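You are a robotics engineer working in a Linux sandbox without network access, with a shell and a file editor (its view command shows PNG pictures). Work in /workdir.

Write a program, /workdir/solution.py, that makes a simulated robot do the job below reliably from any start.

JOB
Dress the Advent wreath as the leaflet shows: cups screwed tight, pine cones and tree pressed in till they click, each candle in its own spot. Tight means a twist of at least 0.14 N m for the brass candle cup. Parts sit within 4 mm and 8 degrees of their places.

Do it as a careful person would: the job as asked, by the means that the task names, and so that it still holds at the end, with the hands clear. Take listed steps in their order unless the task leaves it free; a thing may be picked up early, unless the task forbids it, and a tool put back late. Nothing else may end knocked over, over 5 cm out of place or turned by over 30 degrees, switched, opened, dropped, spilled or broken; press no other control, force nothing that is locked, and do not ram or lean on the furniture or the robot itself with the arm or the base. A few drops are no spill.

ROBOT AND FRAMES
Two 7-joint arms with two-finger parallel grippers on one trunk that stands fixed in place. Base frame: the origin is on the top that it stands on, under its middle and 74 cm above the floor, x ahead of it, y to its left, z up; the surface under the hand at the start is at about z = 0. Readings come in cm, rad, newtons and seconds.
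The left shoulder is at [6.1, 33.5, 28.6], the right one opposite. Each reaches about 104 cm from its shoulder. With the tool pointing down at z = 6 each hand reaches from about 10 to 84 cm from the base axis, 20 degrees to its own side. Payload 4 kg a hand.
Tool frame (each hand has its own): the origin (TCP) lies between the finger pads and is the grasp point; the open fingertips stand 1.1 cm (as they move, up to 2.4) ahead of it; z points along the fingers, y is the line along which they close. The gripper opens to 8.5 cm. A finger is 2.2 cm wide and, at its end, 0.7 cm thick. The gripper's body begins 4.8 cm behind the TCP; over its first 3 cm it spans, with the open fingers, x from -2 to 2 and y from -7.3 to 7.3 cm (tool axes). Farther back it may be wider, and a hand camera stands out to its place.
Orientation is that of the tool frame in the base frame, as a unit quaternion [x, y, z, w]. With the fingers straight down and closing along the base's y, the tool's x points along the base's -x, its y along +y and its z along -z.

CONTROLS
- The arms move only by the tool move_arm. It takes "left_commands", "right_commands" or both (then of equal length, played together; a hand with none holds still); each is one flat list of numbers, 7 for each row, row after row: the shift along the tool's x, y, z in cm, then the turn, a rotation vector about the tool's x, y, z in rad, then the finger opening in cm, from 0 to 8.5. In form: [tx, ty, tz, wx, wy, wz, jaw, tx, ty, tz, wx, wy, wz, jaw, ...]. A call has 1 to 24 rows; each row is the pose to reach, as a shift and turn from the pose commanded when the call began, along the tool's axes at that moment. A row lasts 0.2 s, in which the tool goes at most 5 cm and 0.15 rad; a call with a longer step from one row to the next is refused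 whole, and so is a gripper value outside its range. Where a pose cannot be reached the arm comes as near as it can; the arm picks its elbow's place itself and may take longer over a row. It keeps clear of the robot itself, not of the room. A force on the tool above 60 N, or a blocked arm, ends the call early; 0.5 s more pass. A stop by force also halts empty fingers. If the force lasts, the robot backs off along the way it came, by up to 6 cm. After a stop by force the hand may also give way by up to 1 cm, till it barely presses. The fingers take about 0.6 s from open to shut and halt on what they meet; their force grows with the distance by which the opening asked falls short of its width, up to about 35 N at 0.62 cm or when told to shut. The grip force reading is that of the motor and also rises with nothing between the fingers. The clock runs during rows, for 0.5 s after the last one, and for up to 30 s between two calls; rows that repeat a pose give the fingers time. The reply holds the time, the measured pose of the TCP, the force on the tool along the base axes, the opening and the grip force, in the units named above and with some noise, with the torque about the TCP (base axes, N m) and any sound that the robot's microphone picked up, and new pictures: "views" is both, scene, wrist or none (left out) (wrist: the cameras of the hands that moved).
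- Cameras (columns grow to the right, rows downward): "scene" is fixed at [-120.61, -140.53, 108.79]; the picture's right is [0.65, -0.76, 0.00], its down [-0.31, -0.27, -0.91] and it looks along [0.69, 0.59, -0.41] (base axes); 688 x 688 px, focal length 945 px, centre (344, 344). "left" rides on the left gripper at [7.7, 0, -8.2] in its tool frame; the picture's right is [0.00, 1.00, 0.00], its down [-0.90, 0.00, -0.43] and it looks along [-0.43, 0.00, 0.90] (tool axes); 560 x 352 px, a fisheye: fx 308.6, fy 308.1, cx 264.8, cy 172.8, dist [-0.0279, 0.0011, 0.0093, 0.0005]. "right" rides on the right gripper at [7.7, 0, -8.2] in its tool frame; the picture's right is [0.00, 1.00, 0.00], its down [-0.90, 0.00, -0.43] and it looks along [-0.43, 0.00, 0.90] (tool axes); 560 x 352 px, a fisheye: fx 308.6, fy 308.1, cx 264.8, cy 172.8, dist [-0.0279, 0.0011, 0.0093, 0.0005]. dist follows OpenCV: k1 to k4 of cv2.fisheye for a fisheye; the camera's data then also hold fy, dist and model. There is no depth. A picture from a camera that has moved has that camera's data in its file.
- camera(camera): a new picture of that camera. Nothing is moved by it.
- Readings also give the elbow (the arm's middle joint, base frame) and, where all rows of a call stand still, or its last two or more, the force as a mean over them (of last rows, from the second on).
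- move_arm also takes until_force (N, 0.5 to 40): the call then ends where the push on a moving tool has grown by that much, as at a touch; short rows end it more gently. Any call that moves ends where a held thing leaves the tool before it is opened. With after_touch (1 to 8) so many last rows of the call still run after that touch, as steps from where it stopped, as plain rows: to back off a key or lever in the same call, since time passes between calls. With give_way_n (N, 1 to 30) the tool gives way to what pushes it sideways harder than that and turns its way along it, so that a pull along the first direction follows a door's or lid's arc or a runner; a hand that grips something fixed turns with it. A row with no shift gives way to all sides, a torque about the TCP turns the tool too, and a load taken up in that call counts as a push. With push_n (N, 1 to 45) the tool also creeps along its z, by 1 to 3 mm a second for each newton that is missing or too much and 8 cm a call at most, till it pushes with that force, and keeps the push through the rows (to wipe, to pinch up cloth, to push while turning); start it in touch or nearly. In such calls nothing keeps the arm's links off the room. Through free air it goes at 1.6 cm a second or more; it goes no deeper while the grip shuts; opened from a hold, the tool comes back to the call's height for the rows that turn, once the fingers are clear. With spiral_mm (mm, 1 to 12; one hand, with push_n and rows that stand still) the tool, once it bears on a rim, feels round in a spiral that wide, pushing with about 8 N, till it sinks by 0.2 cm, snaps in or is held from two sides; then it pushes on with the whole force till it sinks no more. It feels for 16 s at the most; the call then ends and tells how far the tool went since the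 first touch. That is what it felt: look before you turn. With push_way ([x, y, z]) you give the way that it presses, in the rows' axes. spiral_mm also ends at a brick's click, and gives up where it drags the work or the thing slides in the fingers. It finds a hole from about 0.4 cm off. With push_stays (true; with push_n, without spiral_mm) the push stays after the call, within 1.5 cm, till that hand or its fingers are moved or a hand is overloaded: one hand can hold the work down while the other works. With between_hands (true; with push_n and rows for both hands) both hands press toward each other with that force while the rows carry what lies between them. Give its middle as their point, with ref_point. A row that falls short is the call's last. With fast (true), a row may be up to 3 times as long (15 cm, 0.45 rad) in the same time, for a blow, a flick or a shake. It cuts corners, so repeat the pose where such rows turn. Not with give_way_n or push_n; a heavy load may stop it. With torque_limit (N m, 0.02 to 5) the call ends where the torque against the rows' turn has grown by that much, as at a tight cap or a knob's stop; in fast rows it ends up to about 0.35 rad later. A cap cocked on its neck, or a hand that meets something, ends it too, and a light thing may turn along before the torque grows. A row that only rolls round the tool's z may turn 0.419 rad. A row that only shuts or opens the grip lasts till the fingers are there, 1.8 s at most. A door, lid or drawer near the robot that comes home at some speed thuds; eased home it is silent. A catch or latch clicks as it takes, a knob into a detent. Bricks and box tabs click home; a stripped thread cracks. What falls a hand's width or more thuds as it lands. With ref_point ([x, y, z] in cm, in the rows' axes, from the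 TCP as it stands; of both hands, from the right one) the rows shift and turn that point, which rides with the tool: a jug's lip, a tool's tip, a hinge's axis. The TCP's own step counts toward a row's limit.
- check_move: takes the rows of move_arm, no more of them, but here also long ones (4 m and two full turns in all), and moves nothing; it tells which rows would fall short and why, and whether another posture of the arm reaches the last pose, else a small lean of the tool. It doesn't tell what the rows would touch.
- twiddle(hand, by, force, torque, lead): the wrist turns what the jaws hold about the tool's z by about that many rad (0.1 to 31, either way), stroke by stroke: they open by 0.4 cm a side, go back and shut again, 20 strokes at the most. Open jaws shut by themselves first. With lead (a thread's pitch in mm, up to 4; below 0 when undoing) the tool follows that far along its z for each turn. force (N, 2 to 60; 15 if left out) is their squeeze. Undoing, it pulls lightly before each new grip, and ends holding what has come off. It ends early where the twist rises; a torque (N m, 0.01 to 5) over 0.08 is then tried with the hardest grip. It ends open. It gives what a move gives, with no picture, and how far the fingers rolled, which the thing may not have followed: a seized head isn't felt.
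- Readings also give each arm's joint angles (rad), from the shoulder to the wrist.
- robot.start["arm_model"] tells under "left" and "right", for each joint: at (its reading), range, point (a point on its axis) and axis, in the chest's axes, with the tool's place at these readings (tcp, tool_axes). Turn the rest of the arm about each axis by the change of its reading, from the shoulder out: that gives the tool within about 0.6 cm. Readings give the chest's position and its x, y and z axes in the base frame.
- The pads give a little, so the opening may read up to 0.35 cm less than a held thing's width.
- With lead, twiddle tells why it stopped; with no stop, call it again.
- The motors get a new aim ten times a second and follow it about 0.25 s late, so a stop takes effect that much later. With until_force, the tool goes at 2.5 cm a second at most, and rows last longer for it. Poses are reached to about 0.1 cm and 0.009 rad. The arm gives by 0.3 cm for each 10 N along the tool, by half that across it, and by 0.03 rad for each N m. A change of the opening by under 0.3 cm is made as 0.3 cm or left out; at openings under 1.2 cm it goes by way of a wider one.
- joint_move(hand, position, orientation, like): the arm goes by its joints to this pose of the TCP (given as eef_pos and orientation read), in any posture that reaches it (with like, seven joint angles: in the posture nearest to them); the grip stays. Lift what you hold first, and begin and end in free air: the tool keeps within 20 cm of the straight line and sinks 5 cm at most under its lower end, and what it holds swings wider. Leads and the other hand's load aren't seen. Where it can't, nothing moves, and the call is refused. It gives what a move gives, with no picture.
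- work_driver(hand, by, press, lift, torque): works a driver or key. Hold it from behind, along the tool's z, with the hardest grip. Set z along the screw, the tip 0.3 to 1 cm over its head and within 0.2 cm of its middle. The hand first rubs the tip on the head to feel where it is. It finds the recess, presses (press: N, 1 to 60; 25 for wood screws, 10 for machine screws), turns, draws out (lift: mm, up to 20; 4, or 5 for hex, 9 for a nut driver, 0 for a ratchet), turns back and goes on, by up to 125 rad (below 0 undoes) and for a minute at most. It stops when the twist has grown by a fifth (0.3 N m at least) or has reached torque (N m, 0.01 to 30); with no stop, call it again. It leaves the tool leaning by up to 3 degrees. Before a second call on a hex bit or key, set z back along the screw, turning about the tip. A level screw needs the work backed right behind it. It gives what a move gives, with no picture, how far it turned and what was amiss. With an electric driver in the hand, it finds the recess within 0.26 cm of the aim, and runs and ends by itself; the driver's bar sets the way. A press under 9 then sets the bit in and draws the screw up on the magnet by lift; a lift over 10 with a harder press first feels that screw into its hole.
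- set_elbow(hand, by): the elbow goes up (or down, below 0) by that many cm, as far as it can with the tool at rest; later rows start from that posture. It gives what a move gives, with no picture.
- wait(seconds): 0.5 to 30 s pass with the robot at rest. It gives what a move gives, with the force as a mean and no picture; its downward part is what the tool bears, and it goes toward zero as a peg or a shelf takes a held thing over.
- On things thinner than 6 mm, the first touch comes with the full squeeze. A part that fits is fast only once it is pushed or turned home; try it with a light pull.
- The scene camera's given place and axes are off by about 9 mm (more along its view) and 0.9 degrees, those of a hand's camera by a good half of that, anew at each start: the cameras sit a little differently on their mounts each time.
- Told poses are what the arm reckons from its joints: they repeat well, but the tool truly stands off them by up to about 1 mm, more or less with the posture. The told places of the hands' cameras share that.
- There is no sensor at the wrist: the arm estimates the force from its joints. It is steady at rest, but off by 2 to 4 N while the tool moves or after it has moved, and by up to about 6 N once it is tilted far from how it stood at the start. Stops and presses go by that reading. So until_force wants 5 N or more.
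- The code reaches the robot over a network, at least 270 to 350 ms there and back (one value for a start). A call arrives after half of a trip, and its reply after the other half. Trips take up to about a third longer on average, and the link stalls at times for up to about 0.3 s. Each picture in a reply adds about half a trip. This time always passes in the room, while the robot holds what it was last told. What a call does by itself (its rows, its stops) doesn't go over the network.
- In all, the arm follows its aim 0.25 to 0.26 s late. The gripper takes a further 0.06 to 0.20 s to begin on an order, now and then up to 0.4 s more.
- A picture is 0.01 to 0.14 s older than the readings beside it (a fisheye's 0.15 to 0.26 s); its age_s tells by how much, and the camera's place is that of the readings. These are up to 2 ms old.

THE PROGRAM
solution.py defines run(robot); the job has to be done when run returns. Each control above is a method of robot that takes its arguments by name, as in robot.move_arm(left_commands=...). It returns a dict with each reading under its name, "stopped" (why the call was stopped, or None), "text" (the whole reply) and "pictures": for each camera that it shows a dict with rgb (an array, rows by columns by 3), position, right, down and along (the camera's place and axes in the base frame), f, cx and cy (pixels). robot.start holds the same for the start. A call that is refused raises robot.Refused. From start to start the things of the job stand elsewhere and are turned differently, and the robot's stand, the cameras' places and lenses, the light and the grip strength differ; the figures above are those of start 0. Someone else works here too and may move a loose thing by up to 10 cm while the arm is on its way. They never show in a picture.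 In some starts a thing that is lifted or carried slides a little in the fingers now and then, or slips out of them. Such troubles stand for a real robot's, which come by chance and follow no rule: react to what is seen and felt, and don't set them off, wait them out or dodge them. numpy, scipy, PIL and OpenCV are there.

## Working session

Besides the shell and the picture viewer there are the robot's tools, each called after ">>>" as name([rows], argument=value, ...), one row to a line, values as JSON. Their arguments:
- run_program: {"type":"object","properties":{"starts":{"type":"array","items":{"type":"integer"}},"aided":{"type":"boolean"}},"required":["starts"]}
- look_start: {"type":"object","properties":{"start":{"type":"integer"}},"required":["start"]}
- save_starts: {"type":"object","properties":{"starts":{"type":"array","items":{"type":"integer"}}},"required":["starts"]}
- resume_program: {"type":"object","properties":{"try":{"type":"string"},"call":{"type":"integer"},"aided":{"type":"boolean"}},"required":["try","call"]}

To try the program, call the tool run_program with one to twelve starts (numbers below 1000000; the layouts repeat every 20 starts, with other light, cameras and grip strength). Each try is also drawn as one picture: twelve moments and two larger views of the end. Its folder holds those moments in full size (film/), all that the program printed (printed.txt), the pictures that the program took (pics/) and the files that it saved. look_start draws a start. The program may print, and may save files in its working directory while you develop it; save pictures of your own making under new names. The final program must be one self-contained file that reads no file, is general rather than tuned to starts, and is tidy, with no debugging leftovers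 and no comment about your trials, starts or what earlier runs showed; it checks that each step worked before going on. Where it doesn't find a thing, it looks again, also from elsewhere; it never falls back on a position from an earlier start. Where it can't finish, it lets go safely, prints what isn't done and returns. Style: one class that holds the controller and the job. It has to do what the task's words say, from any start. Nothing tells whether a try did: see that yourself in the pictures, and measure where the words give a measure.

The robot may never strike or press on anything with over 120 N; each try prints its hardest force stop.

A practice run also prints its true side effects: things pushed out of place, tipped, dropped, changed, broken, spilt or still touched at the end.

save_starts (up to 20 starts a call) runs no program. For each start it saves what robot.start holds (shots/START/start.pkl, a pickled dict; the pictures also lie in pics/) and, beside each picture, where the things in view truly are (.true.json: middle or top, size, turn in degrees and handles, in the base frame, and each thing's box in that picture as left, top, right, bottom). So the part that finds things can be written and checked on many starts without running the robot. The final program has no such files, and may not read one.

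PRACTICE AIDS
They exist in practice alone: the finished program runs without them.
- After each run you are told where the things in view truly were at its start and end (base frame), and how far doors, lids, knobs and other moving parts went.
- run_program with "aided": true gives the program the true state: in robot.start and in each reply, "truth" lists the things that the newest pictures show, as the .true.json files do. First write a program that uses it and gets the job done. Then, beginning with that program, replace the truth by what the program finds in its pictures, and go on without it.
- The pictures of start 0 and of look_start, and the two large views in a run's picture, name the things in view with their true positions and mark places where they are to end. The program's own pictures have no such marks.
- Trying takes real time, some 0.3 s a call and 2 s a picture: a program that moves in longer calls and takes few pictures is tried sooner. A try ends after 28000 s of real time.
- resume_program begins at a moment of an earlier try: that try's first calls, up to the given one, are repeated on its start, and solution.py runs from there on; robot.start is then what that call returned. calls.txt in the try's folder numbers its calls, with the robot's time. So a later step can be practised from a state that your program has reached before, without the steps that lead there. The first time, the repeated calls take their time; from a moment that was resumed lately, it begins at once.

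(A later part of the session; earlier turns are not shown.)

```bash
cd /workdir && cat dev/vis.py && cat dev/off.py && cat dev/hooks.py && cat dev/aid.py
```

```text
# perception under development
import sys; sys.path.insert(0,'/workdir/dev')
from off import *
from core import *
from scipy import ndimage
COLOURS = {
    "table": (-.6, (-.1, 0, 0), (.3, .02, -.02), (.022, .018)),
    "board": (-.45, (0, .21, .055), (.45, .17, .015), (.018, .018)),
    "plate": (-.4, (0, .24, .13), (.6, .17, .07), (.02, .028)),
    "fir": (-1.4, (-.6, -.065, .06), (-.25, -.03, .03), (.04, .035)),
    "dark": (-1.6, (-1, .10, -.087), (-.3, .10, -.085), (.025, .03)),
    "tree": (-.25, (0, .125, -.05), (.8, .09, -.10), (.018, .022)),
    "cup": (-1.1, (-.4, .37, .5), (.5, .18, .2), (.06, .12)),
    "cone": (-1.5, (-1.3, .26, .04), (-.25, .32, .12), (.032, .035)),
    "red": (-1.1, (-.3, .82, -.045), (0, .75, -.06), (.11, .03)),
    "pink": (-.7, (0, .5, -.06), (.45, .37, -.085), (.04, .025)),
    "green": (-.7, (-.1, .005, .102), (.35, -.005, .06), (.022, .022)),
    "cream": (-.5, (0, .163, .03), (.65, .105, -.05), (.017, .02)),
}
NAMES=list(COLOURS)
PEG={"cone":1.4,"tree":3.0}
def tint(rgb):
    logs = np.log(rgb + np.float32(10))
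    return np.stack([logs.mean(axis=-1), logs[..., 0] - logs[..., 1], logs[..., 1] - logs[..., 2]], axis=-1)
def misfit(tints, loose, name):
    dimmest, dim, bright, spread = COLOURS[name]
    light = tints[..., 0]
    share = np.clip((light - dim[0]) / (bright[0] - dim[0]), 0, 1)[..., None]
    off = (tints[..., 1:] - np.float32(dim[1:]) - share * np.float32(np.subtract(bright, dim)[1:]))
    off = off ** 2 / (np.float32(spread) ** 2 + loose[..., None] ** 2)
    return off.sum(axis=-1) + ((light - np.clip(light, dimmest, bright[0])) / .1) ** 2
def balance(views):
    tints = np.vstack([tint(cv2.blur(v.rgb, (4, 4))[::4, ::4]).reshape(-1, 3) for v in views])
    tints = tints[(tints[:, 0] > 4.5) & (tints[:, 0] < 5.35)]
    table = np.array([0, -.09, .11])
    for radius in (.1, .08, .06, .04, .03):
        table = np.median(tints[np.linalg.norm((tints - table)[:, 1:], axis=1) < radius], axis=0)
    return table.astype(np.float32)
def sample(picture, pixels, border=0):
    flat = pixels.reshape(-1, 2).astype(np.float32)
    rows = np.resize(flat, (len(flat) // 1000 + 1, 1000, 2))
    out = cv2.remap(picture, rows, None, cv2.INTER_LINEAR, borderValue=border)
    return out.reshape(-1, *picture.shape[2:])[:len(flat)].reshape(*pixels.shape[:-1], *picture.shape[2:])
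def rings(part, outline=None):
    outline = outline or OUTLINE[part.kind]
    dense = np.vstack([np.linspace(a, b, 2 + int((b[0] - a[0]) / 1.2)) for a, b in zip(outline, outline[1:])])
    dense = dense[dense[:, 0] > part.sunk - .01]
    turn = np.linspace(0, 2 * np.pi, 36, endpoint=False)
    circle = np.c_[np.cos(turn), np.sin(turn)] @ np.linalg.svd(np.reshape(part.axis, (1, 3)))[2][1:]
    return part.foot + dense[:, :1, None] * part.axis + dense[:, 1:, None] * circle
def paint(mask, pixels):
    for a, b in zip(pixels, pixels[1:]):
        cv2.fillConvexPoly(mask, cv2.convexHull(np.round(np.vstack([a, b]) * 8).astype(np.int32)), 1, shift=3)
    return mask

class Vis(WreathJob):
    def prepare(self, view):
        view.smooth = cv2.GaussianBlur(view.rgb, (0, 0), .7)
        view.blocked = np.zeros(view.rgb.shape[:2], np.uint8)
        place, axes = view.tool
        for low, high in hand_boxes(view.gap + .2)[:6]:
            grid = np.stack(np.meshgrid(*np.linspace(low, high, 4).T), axis=-1).reshape(-1, 3)
            for side in (-1, 1):
                paint(view.blocked, [self.project(view, place + grid * (1, side, 1) @ axes.T)] * 2)
    def shares(self, view, rgb):
        tints = tint(rgb) - self.table[view.hand]
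        loose = np.clip((rgb.max(axis=-1) - np.float32(243)) / 200, 0, 1)
        odds = [(1 + misfit(tints, loose, name) / 6) ** -4 / np.sqrt(np.prod(spread) * (bright[0] - dimmest))
                for name, (dimmest, _, bright, spread) in COLOURS.items()]
        return dict(zip(COLOURS, odds / (sum(odds) + .1)))
    def likeness(self, view, rgb, kind):
        shares = self.shares(view, rgb)
        return shares[kind] + .6 * shares.get({"tree": "cream", "cream": "tree", "red": "pink"}.get(kind), 0)
    def contour(self, view, part):
        points = rings(part)
        pixels = self.project(view, points)
        corner = pixels.min(axis=(0, 1)) - 2
        size = pixels.max(axis=(0, 1)) + 2 - corner
        zoom = 300 / size.max()
        mask = paint(np.zeros(np.ceil(zoom * size[::-1]).astype(int), np.uint8), zoom * (pixels - corner))
        edge = max(cv2.findContours(mask, cv2.RETR_EXTERNAL, cv2.CHAIN_APPROX_NONE)[0], key=len)[:, 0].astype(float)
        edge = ndimage.gaussian_filter1d(edge, 2.5, axis=0, mode="wrap") / zoom + corner
        along = (np.roll(edge, -2, axis=0) - np.roll(edge, 2, axis=0))[::10]
        normals = along[:, ::-1] * (-1, 1) / (np.linalg.norm(along, axis=1, keepdims=True) + 1e-9)
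        nearest = np.linalg.norm(edge[::10, None] - pixels.reshape(-1, 2), axis=2).argmin(axis=1)
        keep = nearest >= (36 if part.sunk and part.kind in CANDLES else 0)
        return edge[::10][keep], normals[keep], points.reshape(-1, 3)[nearest[keep]]
    def hidden(self, view, part):
        mask, eye = view.blocked.copy(), self.eye(view)[0]
        far = np.linalg.norm(part.foot + 2 * part.axis - eye)
        for other in self.parts:
            if other is not part and np.linalg.norm(other.foot + 2 * other.axis - eye) < far and np.linalg.norm(other.foot - part.foot) > 1:
                paint(mask, self.project(view, rings(other)))
        return mask
    def edges(self, view, part, hidden, within):
        """For points on a part's outline: places, normals, how far out the picture's edge lies, and how sure."""
        pixels, normals, points = self.contour(view, part)
        scale = view.focal[0] / np.linalg.norm(points.mean(axis=0) - self.eye(view)[0])
        sigma = max(within * scale, .8)
        free = (sample(hidden, pixels + 2 * normals, 1) == 0) & (sample(hidden, pixels - 2 * normals, 1) == 0)
        pixels, normals, points = pixels[free], normals[free], points[free]
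        if not free.any():
            return None
        step = max(.5, sigma / 5)
        reach = int(2.5 * sigma / step) + 1
        lines = pixels[:, None] + step * np.arange(-reach - 7, reach + 8)[:, None] * normals[:, None]
        rgb = sample(view.smooth, lines).astype(np.float32)
        like = self.likeness(view, rgb, part.kind)
        peg = (points - part.foot) @ part.axis < PEG.get(part.kind, 0) - .2
        if peg.any():
            like[peg] = 1 - self.shares(view, rgb[peg])["table"]
        like = ndimage.uniform_filter1d(like, 5, axis=1)
        change = (rgb[:, 9:-5] - rgb[:, 5:-9]) / (rgb.mean(axis=(1, 2), keepdims=True) + 30)
        contrast = np.sqrt(change.mean(axis=2) ** 2 * CH[0] + (np.diff(change, axis=2) ** 2).sum(axis=2) * CH[1])
        edge = contrast * (.05 + like[:, 2:-12]) * (1 - CH[2] * like[:, 12:-2]) * (sample(hidden, lines[:, 7:-7], 1) == 0)
        edge = (edge / (edge.max(axis=1, keepdims=True) + CH[3])) ** 3
        offsets = step * np.arange(-reach, reach + 1)
        odds = edge * np.exp(-.5 * (offsets / sigma) ** 2)
        return SimpleNamespace(points=points, normals=normals, pixels=pixels, off=odds @ offsets / (odds.sum(axis=1) + 1e-9), sure=odds.max(axis=1), scale=scale, share=free.mean(), view=view,
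                               inside=like[:, reach+1], peg=peg)
    def fit(self, parts, views, freedom, pivot, within=.5):
        """Move parts as one body, by the twists in freedom, till their outlines lie on the pictures' edges."""
        pairs = [(view, part, self.hidden(view, part)) for view in views for part in parts]
        freedom, total = np.array(freedom, float), np.zeros(len(freedom))
        for within in np.geomspace(within, .06, 7):
            found = [e for e in (self.edges(*pair, within) for pair in pairs) if e]
            if not found:
                return 0.0
            slopes = np.vstack([np.stack([((self.project(e.view, e.points + .01 * (twist[:3] + np.cross(twist[3:], e.points - pivot))) - self.project(e.view, e.points)) * e.normals).sum(axis=1) * 100 for twist in freedom], axis=1) for e in found])
            weights = np.concatenate([e.sure / (1 + (.05 * e.scale) ** 2) for e in found]) * CH[4]
            off = np.concatenate([e.off for e in found])
            step = np.linalg.solve(slopes.T * weights @ slopes + np.eye(len(freedom)), slopes.T * weights @ off * 1.3 - total)
            total += step
            shift, turn = (step @ freedom)[:3], Rotation.from_rotvec((step @ freedom)[3:])
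            for part in parts:
                part.foot, part.axis = pivot + shift + turn.apply(part.foot - pivot), turn.apply(part.axis)
            pivot = pivot + shift
        self.found=found
        return np.concatenate([e.sure for e in found]).mean()
CH=[.25,2.,.75,.02,.3]
def vload(r):
    J,V=load(r); J.__class__=Vis
    J.table={h:balance([v for v in V[:16] if v.hand==h][:2]) for h in HANDS}
    for v in V: J.prepare(v)
    return J,V
def sunk(p):
    if p.axis[2]<.99: return 0
    if p.kind in CANDLES: return 1.6 if .1<p.foot[2]<.4 else 2. if 4.8<p.foot[2]<5.2 else 0
    return 1.4 if p.kind!='cup' and p.foot[2]<1.2 else 0
def tparts(v):
    P=true_parts(v)
    for p in P: p.sunk=sunk(p)
    return P
def crop(J,v,parts,size=280,found=None):
    im=cv2.resize(v.rgb,None,fx=4,fy=4,interpolation=cv2.INTER_CUBIC); px=np.vstack([J.contour(v,p)[0] for p in parts])
    for q in px: cv2.circle(im,tuple(np.round(4*q+1.5).astype(int)),2,(0,255,255),-1)
    for e in found or []:
        if e.view is v:
            for q,s in zip(e.pixels+e.normals*e.off[:,None],e.sure): cv2.circle(im,tuple(np.round(4*q+1.5).astype(int)),2,(255,0,255) if s<.3 else (0,255,0),-1)
    c=(px.min(0)+px.max(0))/2; s=int(np.ptp(px,axis=0).max()*2.6)
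    return cv2.resize(cv2.getRectSubPix(im,(2*s,2*s),tuple(4*c)),(size,size),interpolation=cv2.INTER_AREA)
XY=[(1,0,0,0,0,0),(0,1,0,0,0,0)]
def votes(J, views, points):
    """The share of the views in which each point has each colour."""
    total, count = 0, 0
    for view in views:
        pixels = J.project(view, points)
        free = sample(view.blocked, pixels, 1) == 0
        shares = np.dstack(list(J.shares(view, cv2.resize(view.rgb, None, fx=.5, fy=.5, interpolation=cv2.INTER_AREA)).values()))
        weight = free * (np.linalg.norm(points - J.eye(view)[0], axis=-1) < 75)
        total = total + weight[..., None] * np.concatenate([sample(np.ascontiguousarray(shares[..., i:i + 4],np.float32), pixels / 2 - .25) for i in (0, 4, 8)], axis=-1)
        count = count + weight
    return dict(zip(COLOURS, np.moveaxis(total / (count[..., None] + .3), -1, 0))), count
PAL=np.array([(90,120,90),(150,110,70),(230,200,140),(0,50,0),(0,0,120),(255,255,255),(255,200,0),(160,70,0),(255,0,0),(255,120,220),(0,255,0),(0,220,255)])
import sys,pickle,types,importlib,glob
sys.path.insert(0,'/workdir/dev')
import numpy as np,cv2
import core as S
from types import SimpleNamespace as NS
np.set_printoptions(precision=2,suppress=True,linewidth=200)
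KIND = {'brass candle cup': 'cup', 'pine cone': 'cone', 'white wooden tree': 'tree', **{c + ' advent candle': c for c in S.CANDLES}}
def load(run):
    run=glob.glob(f'/workdir/runs/{run}*')[0] if not run.startswith('/') else run
    L=pickle.load(open(run+'/log.pkl','rb'))
    st=int(run.split('start')[-1].split('_')[0])
    J=S.WreathJob(NS(start=pickle.load(open(f'/workdir/shots/{st%20}/start.pkl','rb')),Refused=Exception))
    J.mount=L['mount']; V=[]
    for i,d in enumerate(L['views']):
        v=NS(**d); v.rgb=cv2.imdecode(d['rgb'],1); v.index=i; V.append(v)
    return J,V
def state(J,v):
    J.wreath=v.wreath; J.parts=[NS(**p) for p in v.parts]
def mont(ims,out='/workdir/pics/m.png',cols=3,f=1.0,flip=False,labels=None):
    ims=[cv2.resize(np.ascontiguousarray(i[::-1,::-1] if flip else i),None,fx=f,fy=f,interpolation=cv2.INTER_CUBIC if f>=1 else cv2.INTER_AREA) for i in ims]
    for i,l in zip(ims,labels or []): cv2.putText(i,str(l),(3,14),0,.5,(255,255,0),1)
    while len(ims)%cols: ims.append(ims[0]*0)
    cv2.imwrite(out,np.vstack([np.hstack(ims[i:i+cols]) for i in range(0,len(ims),cols)])[...,::-1])
RUNS=sorted(glob.glob('/workdir/runs/008_*')+glob.glob('/workdir/runs/009_*')+glob.glob('/workdir/runs/010_*'))
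def true_parts(v):
    out=[]
    for t in v.truth:
        if t['name'] in KIND:
            k=KIND[t['name']]; a=np.radians(t['tilt']); axis=np.array([np.sin(a),0,np.cos(a)]) if t['tilt']>20 else S.UP
            out.append(NS(kind=k,foot=np.array(t['centre'])-axis*S.OUTLINE[k][-1][0]/2,axis=axis,seat=None,tilt=t['tilt']))
    return out
def true_wreath(v):
    t=[t for t in v.truth if t['name']=='fir wreath']
    if not t: return None
    t=t[0]; bow=np.radians(t['yaw']-90)
    return np.r_[np.array(t['centre'][:2])-.5*S.heading(bow)[:2],bow]
def sil(J,v,p,outline=None,up=1):
    m=np.zeros((352*up,560*up),np.uint8); o=outline or S.OUTLINE[p.kind]
    across=np.linalg.svd(np.reshape(p.axis,(1,3)))[2][1:]; t=np.linspace(0,2*np.pi,32,endpoint=False); c=np.c_[np.cos(t),np.sin(t)]@across
    R=[(J.project(v,p.foot+h*p.axis+r*c)+.5)*up-.5 for h,r in o]
    for a,b in zip(R,R[1:]): cv2.fillConvexPoly(m,cv2.convexHull(np.round(np.vstack([a,b])*16).astype(np.int32)),1,shift=4)
    return m


# ======================= development only =======================
import pickle, traceback, time
np.set_printoptions(precision=2, suppress=True, linewidth=200)
KIND = {'brass candle cup': 'cup', 'pine cone': 'cone', 'white wooden tree': 'tree', **{c + ' advent candle': c for c in CANDLES}}


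LOG = open('log.txt', 'w', buffering=1)
def note(*w):
    line = ' '.join(str(x) for x in w); LOG.write(line + '\n')
    if any(k in line for k in ('LOST', 'MOVED', 'Traceback', 'WRONG')): print(line[:1500] if 'Traceback' in line else line[:150])


class Spy:
    def __init__(s, robot):
        s.r = robot; s.start = robot.start; s.Refused = robot.Refused; s.truth = robot.start.get('truth'); s.n = 0
    def __getattr__(s, name):
        f = getattr(s.r, name)
        def g(**k):
            r = f(**k); s.n += 1
            if r.get('truth') and name == 'camera': s.truth = r['truth']
            if r.get('stopped') and 'as much as was asked' not in r['stopped']: note('   STOP', s.n, name, r['stopped'])
            if r.get('heard'): note('   HEARD', s.n, r['heard'])
            return r
        return g


class Dev(WreathJob):
    def __init__(self, robot):
        self.views = []
        super().__init__(Spy(robot))
    def log(self, *w):
        note(f"[{self.robot.n} {self.now['clock']:.0f}]", *[(round(x, 2) if isinstance(x, float) else x) for x in w])
    def look(self, hand):
        import sys, copy
        v = super().look(hand)
        f = sys._getframe(1)
        d = dict(v.__dict__); d['rgb'] = cv2.imencode('.png', v.rgb)[1]
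        d.update(truth=self.robot.truth, tag=f'{f.f_code.co_name}:{f.f_lineno}', call=self.robot.n, mount=self.mount[hand].copy(),
                 wreath=copy.copy(self.wreath), held={h: p and (p.kind, p.in_hand) for h, p in self.held.items()},
                 parts=copy.deepcopy([p.__dict__ for p in self.parts]))
        v.index = len(self.views); self.views.append(d)
        p = self.held[hand]
        if p is not None and self.robot.truth:
            place, axes = self.measured(hand); mid = place + axes @ (p.in_hand[0] + p.in_hand[1] * OUTLINE[p.kind][-1][0] / 2)
            T = [t for t in self.robot.truth if KIND.get(t['name']) == p.kind]
            if T:
                t = min(T, key=lambda t: np.linalg.norm(np.array(t['centre']) - mid)); e = axes.T @ (np.array(t['centre']) - mid)
                self.log('   view', v.index, d['tag'], 'true-in-hand err', e, 'tilt', t['tilt'], 'vs', round(np.degrees(np.arccos(np.clip((axes @ p.in_hand[1])[2], -1, 1)))), 'gap', v.gap, 'BIG' if np.linalg.norm(e) > .25 else '')
        return v
    def run(self):
        try:
            super().run()
        except Exception:
            note(traceback.format_exc())
        finally:
            pickle.dump(dict(views=self.views, mount=self.mount), open('log.pkl', 'wb'))
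            print('END', self.robot.n)


class Aided(Dev):
    def true_parts(self):
        out = []
        for t in self.robot.truth:
            if t['name'] in KIND:
                k = KIND[t['name']]; a = np.radians(t['tilt']); axis = np.array([np.sin(a), 0, np.cos(a)])
                out.append(SimpleNamespace(kind=k, foot=np.array(t['centre']) - axis * OUTLINE[k][-1][0] / 2, axis=axis, seat=None, in_hand=None, tag=object()))
        return out
    def tw(self):
        t = [t for t in self.robot.truth if t['name'] == 'fir wreath'][0]; bow = np.radians(t['yaw'] - 90)
        return np.r_[np.array(t['centre'][:2]) - .5 * heading(bow)[:2], bow]
    def first_guess(self, views):
        self.wreath = self.tw(); self.seen = {}
        self.T = {(t['name'], tuple(t['centre'])): t for t in self.robot.start['truth'] + sum([v['truth'] for v in self.views], [])}
    def find_parts(self, views):
        self.robot.truth = list(self.T.values())
        self.parts = self.true_parts()
        for t in self.robot.truth:
            c = np.array(t['centre']) * (1, 1, 0); y = np.radians(t['yaw'])
            if 'leaflet' in t['name']:
                self.leaflet = np.array([c - 9.65 * heading(y + np.pi / 2) + a * heading(y) + b * (np.cos(.5) * UP + np.sin(.5) * heading(y + np.pi / 2)) for a in np.arange(-21, 21.1, 1.5) for b in np.arange(0, 30, 1.5)])
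            if 'board' in t['name']:
                self.boards = np.vstack([self.boards, [c + a * heading(y) + b * heading(y + np.pi / 2) for a in np.arange(-13, 13.1, 1.3) for b in np.arange(-13.5, 13.6, 1.35)]])
    def locate(self, part, view):
        c = [p for p in self.true_parts() if p.kind == part.kind and (np.linalg.norm(p.foot[:2] - self.wreath[:2]) > 8 or p.axis[2] < .99)
             and all(np.linalg.norm(q.foot - p.foot) > 1 for q in self.parts if q is not part and q.kind == part.kind)]
        if not c: raise Trouble('not seen')
        p = min(c, key=lambda p: np.linalg.norm(p.foot - part.foot))
        if np.linalg.norm(p.foot - part.foot) > .3: self.log('MOVED', part.kind, part.foot, p.foot)
        part.foot, part.axis = p.foot, p.axis
    def track_wreath(self, view):
        w = self.tw(); d = w - self.wreath; d[2] = wrap(d[2])
        if np.linalg.norm(d[:2]) > .8: self.log('WREATH MOVED', d); self.wreath = w
        pairs = self.hole_matches(view, self.wreath, 1.2)
        if pairs:
            w0 = self.wreath
            self.wreath = least_squares(lambda x: np.r_[np.ravel([self.project(view, self.spot(a, PLATE_TOP, x)) - p for a, p in pairs]), (x - w0) * (.3, .3, 5)], w0).x
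        else:
            self.wreath = np.r_[w[:2], self.wreath[2]]
        self.log('wreath', len(pairs), self.wreath, 'true', w)
    def lost(self, part, hand):
        self.log('LOST', part.kind); self.look(hand); self.parts = [q for q in self.parts if q is not part]
    def choose(self, kind):
        try: return super().choose(kind)
        except ValueError: raise Trouble('none left')
    def recover(self):
        for hand in HANDS:
            if self.held[hand]:
                p = self.held[hand]; self.release(hand); self.parts = [q for q in self.parts if q is not p]
            self.move(hand, np.r_[self.pose(hand)[:2], 28, self.pose(hand)[3], 0]); self.look(hand)


def run(robot):
    Aided(robot).run()
```

```bash
cd /workdir && sed -n 232,325p dev/core.py; cat /tmp/t1.py /tmp/t3.py; ls /tmp/*.py
```

```text
    def room(self, pose, gap, obstacles, part=None):
        """Least distance of the hand, and of a part that it carries, from the obstacles; below 0 if on the floor."""
        axes, boxes = tool_axes(*pose[3:]), hand_boxes(gap)
        local = (obstacles - pose[:3]) @ axes
        local = local[np.abs(local[:, :2]).max(axis=1) < 14]
        room = box_distance(local, boxes)
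        corners = np.array([(box[i, 0], side * box[1, 1], box[1, 2]) for box in boxes for i in (0, 1) for side in (-1, 1)])
        low = pose[:3] + corners @ axes.T
        if part is not None:
            foot, axis = part.in_hand
            tall, wide = np.max(OUTLINE[part.kind], axis=0)
            along = (local - foot) @ axis
            off = np.linalg.norm(local - foot - along[:, None] * axis, axis=1) - wide
            room = min(room, np.maximum(off, np.maximum(-along, along - tall)).min(initial=9.0))
            low = np.vstack([low, pose[:3] + axes @ foot - wide * np.hypot(*(axes @ axis)[:2]) * UP])
        low = low[low[:, 2] < 4]
        above = (low[:, 2] - self.floor(low)).min(initial=9.0)
        return room if above > .1 else min(room, above - .1)

    def travel(self, hand, pose):
        """Up, across and down, as low as is safe."""
        start, obstacles = self.pose(hand), self.obstacles()
        gap = self.gap(hand) if self.held[hand] else self.jaw[hand]
        best = None
        for height in max(start[2], pose[2]) + np.arange(0, 26, 2.0):
            corners = [np.r_[start[:2], height, start[3:]], np.r_[pose[:2], height, pose[3:]]]
            rows = self.between(hand, corners, 2.0)
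            room = min(self.room(row, gap, obstacles, self.held[hand]) for row in rows)
            score = min(room, 1.8) - .5 * sum(not self.reaches(hand, row) for row in rows)
            if best is None or score > best[0] + .05:
                best = score, corners
            if score >= 1.8:
                break
        self.log("travel", hand, pose, "height", best[1][0][2], "score", best[0])
        stopped = self.move(hand, *best[1], pose)
        self.check_grip(hand)
        if stopped or np.linalg.norm(self.measured(hand)[0] - pose[:3]) > .6:
            raise Trouble(f"the {hand} hand did not get to its place ({stopped})")

    def home(self, hand):
        return np.r_[29, self.arm[hand][0][1], 30, 0, -.35]

    def straighten(self, hand):
        """Bring the elbow back up and the wrist off its limits, in free air."""
        pose = self.pose(hand)
        q, now = self.posture(hand, pose), np.array(self.now[hand + "_joint angles"])
        if np.abs(q - now).max() > .45 or abs(q[6]) > 2.7:
            self.shift(hand, max(0, 24 - pose[2]) * UP)
            pose = self.pose(hand)
            self.swing(hand, np.r_[pose[:3], pose[3] + np.sign(self.arm[hand][0][1]) * q[6], 0])

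    # ---------------------------------------------------------------- cameras

    def look(self, hand):
        picture = self.robot.camera(camera=hand)["pictures"][hand]
        u, _, v = np.linalg.svd(np.stack([picture[name] for name in ("right", "down", "along")], axis=1))
        return SimpleNamespace(hand=hand, rgb=picture["rgb"], place=np.array(picture["position"]), axes=u @ v,
                               focal=np.array([picture["f"], picture["fy"]]), dist=np.array(picture["dist"]),
                               centre=np.array([picture["cx"], picture["cy"]]), tool=self.measured(hand),
                               gap=self.gap(hand))

    def eye(self, view):
        """The camera's true place and axes."""
        mount = self.mount[view.hand]
        return view.place + view.axes @ mount[:3], view.axes @ Rotation.from_rotvec(mount[3:]).as_matrix()

    def project(self, view, points):
        place, axes = self.eye(view)
        local = (points - place) @ axes
        off = np.hypot(local[..., 0], local[..., 1]) + 1e-9
        angle = np.arctan2(off, local[..., 2])
        bent = angle * np.polyval([*view.dist[::-1], 1], np.minimum(angle, 1.3) ** 2)
        return view.centre + view.focal * local[..., :2] * (bent / off)[..., None]

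    def rays(self, view, pixels):
        flat = (np.asarray(pixels, float) - view.centre) / view.focal
        bent = angle = np.linalg.norm(flat, axis=-1, keepdims=True) + 1e-9
        for _ in range(5):
            angle = bent / np.polyval([*view.dist[::-1], 1], angle ** 2)
        return np.concatenate([flat / bent * np.sin(angle), np.cos(angle)], axis=-1) @ self.eye(view)[1].T

    def at_height(self, view, pixels, z):
        place, rays = self.eye(view)[0], self.rays(view, pixels)
        return place + rays * (z - place[2]) / np.minimum(rays[..., 2:], -1e-3)

    def looking_at(self, point, yaw, distance, slant=0.0):
        """The pose whose camera looks at a point from that far, slanted from straight above."""
        axes = tool_axes(yaw, slant - .445)
        place = point + distance * (np.cos(slant) * UP + np.sin(slant) * heading(yaw)) - axes @ (7.7, 0, -8.2)
        return np.r_[place, yaw, slant - .445]

    # ---------------------------------------------------------------- the wreath

import sys,time; sys.path.insert(0,'/workdir/dev')
from vis import *
rng=np.random.default_rng(0); R={}; ims=[]; L=[]
for r in RUNS[::int(sys.argv[1])]:
    J,V=vload(r)
    for v,nx in zip(V,V[1:]):
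        if not(v.tag.startswith('pick') and nx.tag.startswith('pick') and not v.held[v.hand] and not nx.held[v.hand] and v.gap>6.5): continue
        P=tparts(v); p=min(P,key=lambda p:np.linalg.norm(p.foot[:2]-nx.tool[0][:2])); J.parts=P; t=p.foot.copy()
        a=rng.uniform(0,7); p.foot=p.foot+.5*heading(a)
        t0=time.time(); s=J.fit([p],[v],XY,p.foot,.4); e=v.tool[1].T@(p.foot-t)
        R.setdefault(p.kind,[]).append([*e[:2],s,time.time()-t0])
        if np.linalg.norm(e)>.15 or r==RUNS[0] and len(R[p.kind])<2: ims.append(crop(J,v,[p],found=J.found)); L.append(f'{r[-2:]} {v.index} {e[:2]} {s:.2f}')
for k,x in R.items(): x=np.array(x); print(k,len(x),'mean',x.mean(0),'sd',x.std(0),'max',np.abs(x).max(0),'min score',x[:,2].min().round(2))
mont(ims[:24],cols=6,labels=L)
import sys,time; sys.path.insert(0,'/workdir/dev')
from vis import *
R={}; ims=[]; L=[]
SX,SZ,SP=[float(a) for a in sys.argv[1:4]]
for r in RUNS:
    J,V=vload(r)
    for v in V:
        if not(v.tag.startswith('insert') and v.held[v.hand]): continue
        k,(f,a)=v.held[v.hand]; place,A=v.tool
        p=NS(kind=k,foot=place+A@f,axis=A@a,sunk=0); J.parts=[]; f0=p.foot.copy(); a0=p.axis.copy(); H=OUTLINE[k][-1][0]/2
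        T=[t for t in v.truth if KIND.get(t['name'])==k]; t=min(T,key=lambda t:np.linalg.norm(t['centre']-p.foot-H*p.axis))
        te=A.T@(t['centre']-f0-H*a0)
        fr=[(*(SZ*UP),0,0,0),(*(SX*np.cross(A[:,1],UP)),0,0,0),(0,0,0,*(SP*A[:,1])),(*(.04*A[:,1]),0,0,0),(0,0,0,*(.015*A[:,0]))]
        s=J.fit([p],[v],fr,p.foot+GRIP[k][0]*p.axis,.35)
        e=A.T@(p.foot+H*p.axis-f0-H*a0); tilt=np.degrees(np.arccos(p.axis[2])); df=A.T@(p.foot-f0)
        big=np.linalg.norm(te)>.24 or t['tilt']>3
        if big: print(r[-7:],v.index,k,'true',te,t['tilt'],'est',e,round(tilt,1),'foot',df,round(s,2))
        else: R.setdefault(k,[]).append([*(e-te),*df,tilt,s])
        if big or np.linalg.norm(df)>.4: ims.append(crop(J,v,[p],found=J.found)); L.append(f'{r[-2:]} {v.index} {df} {s:.2f}')
for k,x in R.items(): x=np.array(x); print(k,len(x),'mean',x.mean(0),'sd',x.std(0),'max',np.abs(x).max(0)[3:7],'min score',x[:,-1].min().round(2))
mont(ims[:24],cols=6,labels=L)
/tmp/a.py
/tmp/col.py
/tmp/t1.py
/tmp/t2.py
/tmp/t3.py
```

```bash
cd /workdir && cat runs/010_start10/log.txt | cut -c1-220 | head -150; ls runs/010_start10; ls start0/pics
```

```text
[20 41] calibrate left 25 [ 0.08 -0.12 -1.67 -0.    0.01  0.   34.46  6.67 -3.11] rms 0.29
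[22 49] travel left [29.   32.98 30.    0.   -0.35] height 30.0 score 1.8
[37 74] calibrate right 25 [ 0.14 -0.69 -0.47 -0.    0.    0.   34.52  6.7  -3.12] rms 0.18
[37 74] plan cup [ 34.4 -20.2   1.8] [0. 0. 1.] (np.float64(2.7880742308765862), 'right', array([ 34.4 , -20.2 ,   5.9 ,   0.79,   0.  ]))
[39 84] travel right [ 34.4  -20.2   12.9    0.79   0.  ] height 24.0 score 1.8
[48 96] gripped 2.91 (array([ 0.08, -0.  ,  4.1 ]), array([-0., -0., -1.]))
[49 96]    view 18 pick:494 true-in-hand err [ 0.07 -0.01 -0.  ] tilt 1 vs 0 gap 2.91 
[51 98]    view 19 pick:497 true-in-hand err [ 0.04  0.02 -0.02] tilt 1 vs 0 gap 2.91 
[51 98] travel right [29.5   1.45 14.6   1.05  0.  ] height 14.6 score 1.8
[53 101]    view 20 insert:527 true-in-hand err [-0.08  0.11 -0.05] tilt 1 vs 0 gap 2.91 
[53 101] wreath 3 [34.54  6.69 -3.12] true [34.5   6.72 -3.11]
[58 106]    view 21 insert:532 true-in-hand err [0.06 0.09 0.  ] tilt 1 vs 0 gap 2.91 
[59 110] touch [29.55  1.49  3.9 ] [29.56  1.49  4.5 ] [2.2, 0.2, 0.6] 
[60 173] twiddle 16.41 None [29.58  1.46  7.73] 
   STOP 61 twiddle the twist at the wrist rose to the torque asked for
[61 198] twiddle 18.5 the twist at the wrist rose to the torque asked for [29.58  1.47  7.77] 
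[63 200] plan cup [ 26.4 -20.2   1.8] [0. 0. 1.] (np.float64(2.154005412399691), 'right', array([ 26.45, -20.01,   5.89,   1.31,   0.13]))
[65 208] travel right [ 26.45 -20.01  12.89   1.31   0.13] height 24.03 score 1.8
[74 221] gripped 2.96 (array([0.35, 0.  , 4.12]), array([-0.13, -0.  , -0.99]))
[75 221]    view 25 pick:494 true-in-hand err [0.   0.02 0.  ] tilt 0 vs 0 gap 2.96 
[77 223]    view 26 pick:497 true-in-hand err [0.09 0.03 0.03] tilt 0 vs 0 gap 2.96 
[77 223] travel right [39.88  1.85 14.63  0.79  0.13] height 14.63 score 1.8
[79 226]    view 27 insert:527 true-in-hand err [-0.01  0.05  0.02] tilt 1 vs 0 gap 2.96 
[79 226] wreath 4 [34.57  6.67 -3.12] true [34.5   6.72 -3.11]
[84 231]    view 28 insert:532 true-in-hand err [ 0.05 -0.03  0.  ] tilt 0 vs 0 gap 2.96 
[85 234] touch [39.83  1.65  4.52] [39.78  1.7   4.5 ] [1.6, 1.3, 0.4] 
   STOP 86 move_arm stopped in row 2 (right hand): it sank and bears again, or is held from two sides; the commanded pose is now the measured one
[86 239] press 10 {'spiral_mm': 4} [39.64  1.71  3.91] [2.4, 0.7, 0.8]  stopped in row 2 (right hand): it sank and bears again, or is held from two sides; the commanded pose is now the measured one
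[88 242] plan cup [39.64  1.71  3.91] [0. 0. 1.] (np.float64(2.6886511401465825), 'right', array([39.64,  1.71,  8.01,  0.79,  0.  ]))
[88 242] travel right [39.64  1.71 12.01  0.79  0.  ] height 13.04 score 1.8
[94 311] twiddle 16.23 None [39.66  1.79  7.8 ] 
   STOP 95 twiddle the twist at the wrist rose to the torque asked for
[95 338] twiddle 18.73 the twist at the wrist rose to the torque asked for [39.67  1.76  7.75] 
[97 339] plan cup [ 34.4 -27.7   1.8] [0. 0. 1.] (np.float64(2.7841559176738055), 'right', array([ 34.4 , -27.7 ,   5.9 ,   0.79,   0.  ]))
[99 348] travel right [ 34.4  -27.7   12.9    0.79   0.  ] height 23.98 score 1.8
[105 358] gripped 2.88 (array([-0.02, -0.  ,  4.09]), array([ 0., -0., -1.]))
[106 358]    view 32 pick:494 true-in-hand err [ 0. -0.  0.] tilt 0 vs 0 gap 2.88 
[108 360]    view 33 pick:497 true-in-hand err [-0.05  0.    0.03] tilt 0 vs 0 gap 2.88 
[108 360] travel right [29.36 11.64 14.59  1.05 -0.  ] height 14.59 score 1.8
[110 364]    view 34 insert:527 true-in-hand err [ 0.03 -0.    0.03] tilt 0 vs 0 gap 2.88 
[110 364] wreath 4 [34.44  6.67 -3.12] true [34.5   6.72 -3.11]
[112 366]    view 35 insert:532 true-in-hand err [0.05 0.01 0.  ] tilt 0 vs 0 gap 2.88 
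[113 369] touch [29.22 11.69  3.94] [29.24 11.65  4.5 ] [2.7, -0.3, 1.2] 
[114 432] twiddle 16.06 None [29.24 11.72  7.79] 
   STOP 115 twiddle the twist at the wrist rose to the torque asked for
[115 458] twiddle 18.55 the twist at the wrist rose to the torque asked for [29.22 11.7   7.76] 
[117 459] plan cup [ 26.4 -27.7   1.8] [0. 0. 1.] (np.float64(2.2251361120687743), 'right', array([ 26.59, -27.65,   5.89,   0.26,   0.13]))
[117 459] travel right [ 26.59 -27.65  12.89   0.26   0.13] height 12.89 score 1.8
[126 474] gripped 2.96 (array([ 0.45, -0.  ,  4.11]), array([-0.13,  0.  , -0.99]))
[127 474]    view 39 pick:494 true-in-hand err [ 0.   -0.04  0.  ] tilt 0 vs 0 gap 2.96 
[129 475]    view 40 pick:497 true-in-hand err [0.02 0.01 0.07] tilt 0 vs 0 gap 2.96 
[129 475] travel right [39.47 11.95 14.63  1.05  0.13] height 14.63 score 1.8
[131 479]    view 41 insert:527 true-in-hand err [0.05 0.04 0.  ] tilt 0 vs 0 gap 2.96 
[131 479] wreath 3 [34.43  6.69 -3.12] true [34.5   6.71 -3.12]
[136 484]    view 42 insert:532 true-in-hand err [ 0.    0.02 -0.04] tilt 0 vs 0 gap 2.96 
[137 488] touch [39.46 11.87  3.94] [39.42 11.87  4.5 ] [1.6, 1.6, 0.5] 
[139 491] plan cup [39.46 11.87  3.94] [0. 0. 1.] (np.float64(1.797950318458935), 'right', array([39.46, 11.87,  8.04,  0.79,  0.  ]))
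[139 491] travel right [39.46 11.87 12.04  0.79  0.  ] height 13.07 score 1.8
[143 558] twiddle 15.71 None [39.47 11.92  7.76] 
   STOP 144 twiddle the twist at the wrist rose to the torque asked for
[144 584] twiddle 18.15 the twist at the wrist rose to the torque asked for [39.45 11.9   7.75] 
[146 586] plan tree [41.  34.2  0.4] [0. 0. 1.] (np.float64(3.1087522710019773), 'left', array([41. , 34.2, 10.1,  0. ,  0. ]))
[148 595] travel right [ 29.   -33.02  30.     0.    -0.35] height 30.0 score 1.8
[149 600] travel left [41.  34.2 17.1  0.   0. ] height 30.0 score 1.8
[158 612] gripped 2.75 (array([ 0.03, -0.  ,  9.63]), array([-0.01,  0.  , -1.  ]))
[159 612]    view 46 pick:494 true-in-hand err [ 0.   -0.01 -0.  ] tilt 1 vs 0 gap 2.75 
[161 614]    view 47 pick:497 true-in-hand err [-0.07  0.01  0.01] tilt 1 vs 0 gap 2.75 
[161 614] travel left [34.45  6.67 18.03  5.5   0.01] height 20.03 score 1.8
[163 618]    view 48 insert:527 true-in-hand err [-0.09 -0.08 -0.  ] tilt 1 vs 1 gap 2.75 
[163 618] wreath 5 [34.46  6.64 -3.11] true [34.5   6.71 -3.12]
[166 621]    view 49 insert:532 true-in-hand err [-0.05  0.03  0.  ] tilt 1 vs 1 gap 2.75 
[167 625] touch [34.44  6.55  1.11] [34.46  6.64  2.4 ] [1.5, 0.4, 1.3] 
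   HEARD 168 snap
[168 627] press 25 {} [34.59  6.49  0.76] [-0.7, 4.3, 24.5] snap None
[171 630] plan cone [ 42.9 -20.2   0.4] [0. 0. 1.] (np.float64(1.7580070372291297), 'right', array([ 42.9 , -20.2 ,   4.9 ,   1.05,   0.  ]))
[171 630] travel left [29.   32.98 30.    0.   -0.35] height 30.0 score 1.8
[174 640] travel right [ 42.9  -20.2   11.9    1.05   0.  ] height 30.01 score 1.8
[183 654] gripped 3.2 (array([-0.02, -0.  ,  4.53]), array([-0.,  0., -1.]))
[184 654]    view 53 pick:494 true-in-hand err [-0.   -0.04 -0.  ] tilt 1 vs 0 gap 3.2 
[186 656]    view 54 pick:497 true-in-hand err [-0.04 -0.03 -0.01] tilt 1 vs 0 gap 3.2 
[186 656] travel right [34.68 -0.57 12.93  5.76  0.  ] height 12.93 score 1.8
[188 660]    view 55 insert:527 true-in-hand err [-0.01  0.03 -0.03] tilt 1 vs 0 gap 3.2 
[188 660] wreath 3 [34.56  6.61 -3.13] true [34.5   6.71 -3.12]
[191 663]    view 56 insert:532 true-in-hand err [0.05 0.02 0.03] tilt 1 vs 0 gap 3.2 
[192 666] touch [34.63 -0.58  2.21] [34.67 -0.59  2.4 ] [1.1, 0.5, -0.3] 
   STOP 193 move_arm stopped in row 2 (right hand): it sank and bears again, or is held from two sides; the commanded pose is now the measured one
   HEARD 193 snap
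[193 668] press 10 {'spiral_mm': 4} [34.63 -0.48  0.96] [0.8, 1.3, 2.4] snap stopped in row 2 (right hand): it sank and bears again, or is held from two sides; the commanded pose is now the measured one
[194 670] press 25 {} [34.62 -0.46  0.84] [-2.6, -3.4, 25.0] snap None
[197 674] plan cone [ 42.9 -27.7   0.4] [0. 0. 1.] (np.float64(1.8818246608595566), 'right', array([ 42.9 , -27.7 ,   4.9 ,   1.05,   0.  ]))
[197 674] travel right [ 42.9  -27.7   11.9    1.05   0.  ] height 11.9 score 1.8
[203 687] gripped 3.2 (array([-0.09, -0.  ,  4.42]), array([ 0.01, -0.  , -1.  ]))
[204 687]    view 60 pick:494 true-in-hand err [-0.   -0.04 -0.  ] tilt 0 vs 0 gap 3.2 
[206 689]    view 61 pick:497 true-in-hand err [0.01 0.05 0.01] tilt 0 vs 0 gap 3.2 
[206 689] travel right [41.79  6.78 12.82  1.05 -0.01] height 14.82 score 1.8
[208 693]    view 62 insert:527 true-in-hand err [-0.12  0.02 -0.01] tilt 0 vs 0 gap 3.2 
[208 693] wreath 3 [34.52  6.69 -3.13] true [34.5   6.71 -3.12]
[211 696]    view 63 insert:532 true-in-hand err [-0.05  0.01 -0.05] tilt 0 vs 0 gap 3.2 
[212 700] touch [41.71  6.84  1.08] [41.72  6.8   2.4 ] [-0.5, -2.2, 4.2] 
   HEARD 213 snap
[213 702] press 25 {} [41.78  6.96  0.68] [-3.1, -5.1, 23.0] snap None
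[216 705] plan cone [ 34.4 -35.2   0.4] [0. 0. 1.] (np.float64(1.8026230416822422), 'right', array([ 34.4, -35.2,   4.9,   0. ,   0. ]))
[216 705] travel right [ 34.4 -35.2  11.9   0.    0. ] height 13.9 score 1.8
[225 721] gripped 3.2 (array([0.03, 0.  , 4.47]), array([ 0., -0., -1.]))
[226 721]    view 67 pick:494 true-in-hand err [-0.    0.03 -0.  ] tilt 0 vs 0 gap 3.2 
[228 723]    view 68 pick:497 true-in-hand err [-0.02  0.01  0.  ] tilt 0 vs 0 gap 3.2 
[228 723] travel right [27.3   6.56 12.87  0.79 -0.  ] height 14.87 score 1.8
[230 727]    view 69 insert:527 true-in-hand err [-0.05  0.07 -0.04] tilt 0 vs 0 gap 3.2 
[230 727] wreath 1 [34.53  6.6  -3.12] true [34.5   6.71 -3.12]
[235 732]    view 70 insert:532 true-in-hand err [-0.05 -0.05 -0.05] tilt 0 vs 0 gap 3.2 
[236 735] touch [27.33  6.53  2.18] [27.33  6.47  2.4 ] [1.8, 0.1, 0.9] 
   STOP 237 move_arm stopped in row 2 (right hand): it sank and bears again, or is held from two sides; the commanded pose is now the measured one
   HEARD 237 snap
[237 741] press 10 {'spiral_mm': 4} [27.34  6.56  0.97] [1.3, 1.8, -0.3] snap stopped in row 2 (right hand): it sank and bears again, or is held from two sides; the commanded pose is now the measured one
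[238 743] press 25 {} [27.41  6.61  0.68] [0.0, -5.2, 23.1] snap None
[241 746] plan cone [ 42.9 -35.2   0.4] [0. 0. 1.] (np.float64(1.7354280556056743), 'right', array([ 42.9, -35.2,   4.9,   0. ,   0. ]))
[241 746] travel right [ 42.9 -35.2  11.9   0.    0. ] height 11.9 score 1.8
[247 760] gripped 3.2 (array([0.04, 0.  , 4.44]), array([-0.01, -0.  , -1.  ]))
[248 760]    view 74 pick:494 true-in-hand err [-0.    0.01 -0.  ] tilt 0 vs 0 gap 3.2 
[250 763]    view 75 pick:497 true-in-hand err [-0.    0.05 -0.04] tilt 1 vs 0 gap 3.2 
[250 763] travel right [34.39 13.79 12.84  0.52  0.01] height 18.84 score 1.8
[252 768]    view 76 insert:527 true-in-hand err [-0.01  0.07 -0.26] tilt 7 vs 0 gap 3.17 BIG
[252 768] wreath 1 [34.51  6.67 -3.12] true [34.5   6.71 -3.12]
[257 773]    view 77 insert:532 true-in-hand err [-0.04  0.03 -0.17] tilt 7 vs 0 gap 3.17 
[258 776] touch [34.42 13.84  2.14] [34.37 13.87  2.4 ] [0.6, 0.2, 0.7] 
   STOP 259 move_arm stopped in row 2 (right hand): it sank and bears again, or is held from two sides; the commanded pose is now the measured one
[259 782] press 10 {'spiral_mm': 4} [34.54 13.67  1.4 ] [2.3, 2.3, 0.7]  stopped in row 2 (right hand): it sank and bears again, or is held from two sides; the commanded pose is now the measured one
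[260 784] press 25 {} [34.62 13.73  1.21] [-1.6, -3.5, 22.9]  None
   STOP 261 move_arm stopped in row 6 (right hand): the force on the tool passed its limit at 60 N (the readings are from after the stop); the commanded pose is now the measured one
[261 786] press 35 {} [34.74 13.87  0.34] [1.0, -1.4, -1.4]  stopped in row 6 (right hand): the force on the tool passed its limit at 60 N (the readings are from after the stop); the commanded pose is now the measured on
   STOP 262 move_arm stopped in row 6 (right hand): the force on the tool passed its limit at 60 N (the readings are from after the stop); the commanded pose is now the measured one
[262 788] press 45 {} [34.83 14.    0.41] [2.6, 0.1, 0.3]  stopped in row 6 (right hand): the force on the tool passed its limit at 60 N (the readings are from after the stop); the commanded pose is now the measured one
[265 791] plan red [32.3  37.4   0.25] [0. 0. 1.] (np.float64(2.6875064004340605), 'left', array([32.3 , 37.4 ,  6.15,  0.79,  0.  ]))
[265 791] travel right [ 29.   -33.02  30.     0.    -0.35] height 30.0 score 1.8
[268 800] travel left [32.3  37.4  13.15  0.79  0.  ] height 30.0 score 1.8
[277 813] gripped 2.21 (array([ 0.02, -0.  ,  5.92]), array([-0.,  0., -1.]))
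[278 813]    view 81 pick:494 true-in-hand err [-0.   -0.03 -0.  ] tilt 0 vs 0 gap 2.21 
[280 815]    view 82 pick:497 true-in-hand err [ 0.04 -0.    0.02] tilt 0 vs 0 gap 2.21 
[280 815] travel left [29.51  1.48 18.92  5.24  0.  ] height 18.92 score 1.8
[282 820]    view 83 insert:527 true-in-hand err [ 0.02 -0.09  0.05] tilt 0 vs 0 gap 2.21 
[282 820] wreath 0 [34.5   6.71 -3.12] true [34.5   6.71 -3.12]
[286 824]    view 84 insert:532 true-in-hand err [ 0.01 -0.02  0.08] tilt 0 vs 0 gap 2.21 
[287 830] touch [29.5   1.48  5.04] [29.5   1.52  7.  ] [2.0, 1.0, 1.6] 
[288 832] press 8 {} [29.5   1.49  5.04] [1.0, 2.3, 8.3]  None
[291 835] plan pink [32.6 29.9  0.2] [0. 0. 1.] (np.float64(3.0759693133594643), 'left', array([32.6, 29.9,  7.6,  0. ,  0. ]))
[293 840] travel left [32.6 29.9 14.6  0.   0. ] height 23.99 score 1.8
[302 852] gripped 2.21 (array([0.01, 0.  , 7.37]), array([-0., -0., -1.]))
[303 852]    view 88 pick:494 true-in-hand err [ 0.    0.01 -0.  ] tilt 0 vs 0 gap 2.21 
[305 854]    view 89 pick:497 true-in-hand err [0.05 0.01 0.04] tilt 0 vs 0 gap 2.21 
[305 854] travel left [29.32 11.7  20.37  5.5   0.  ] height 20.37 score 1.8
calls.txt
film
film.png
log.pkl
log.txt
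pics
printed.txt
solution.py
000_left.json
000_left.png
000_right.json
000_right.png
000_scene.json
000_scene.png
```

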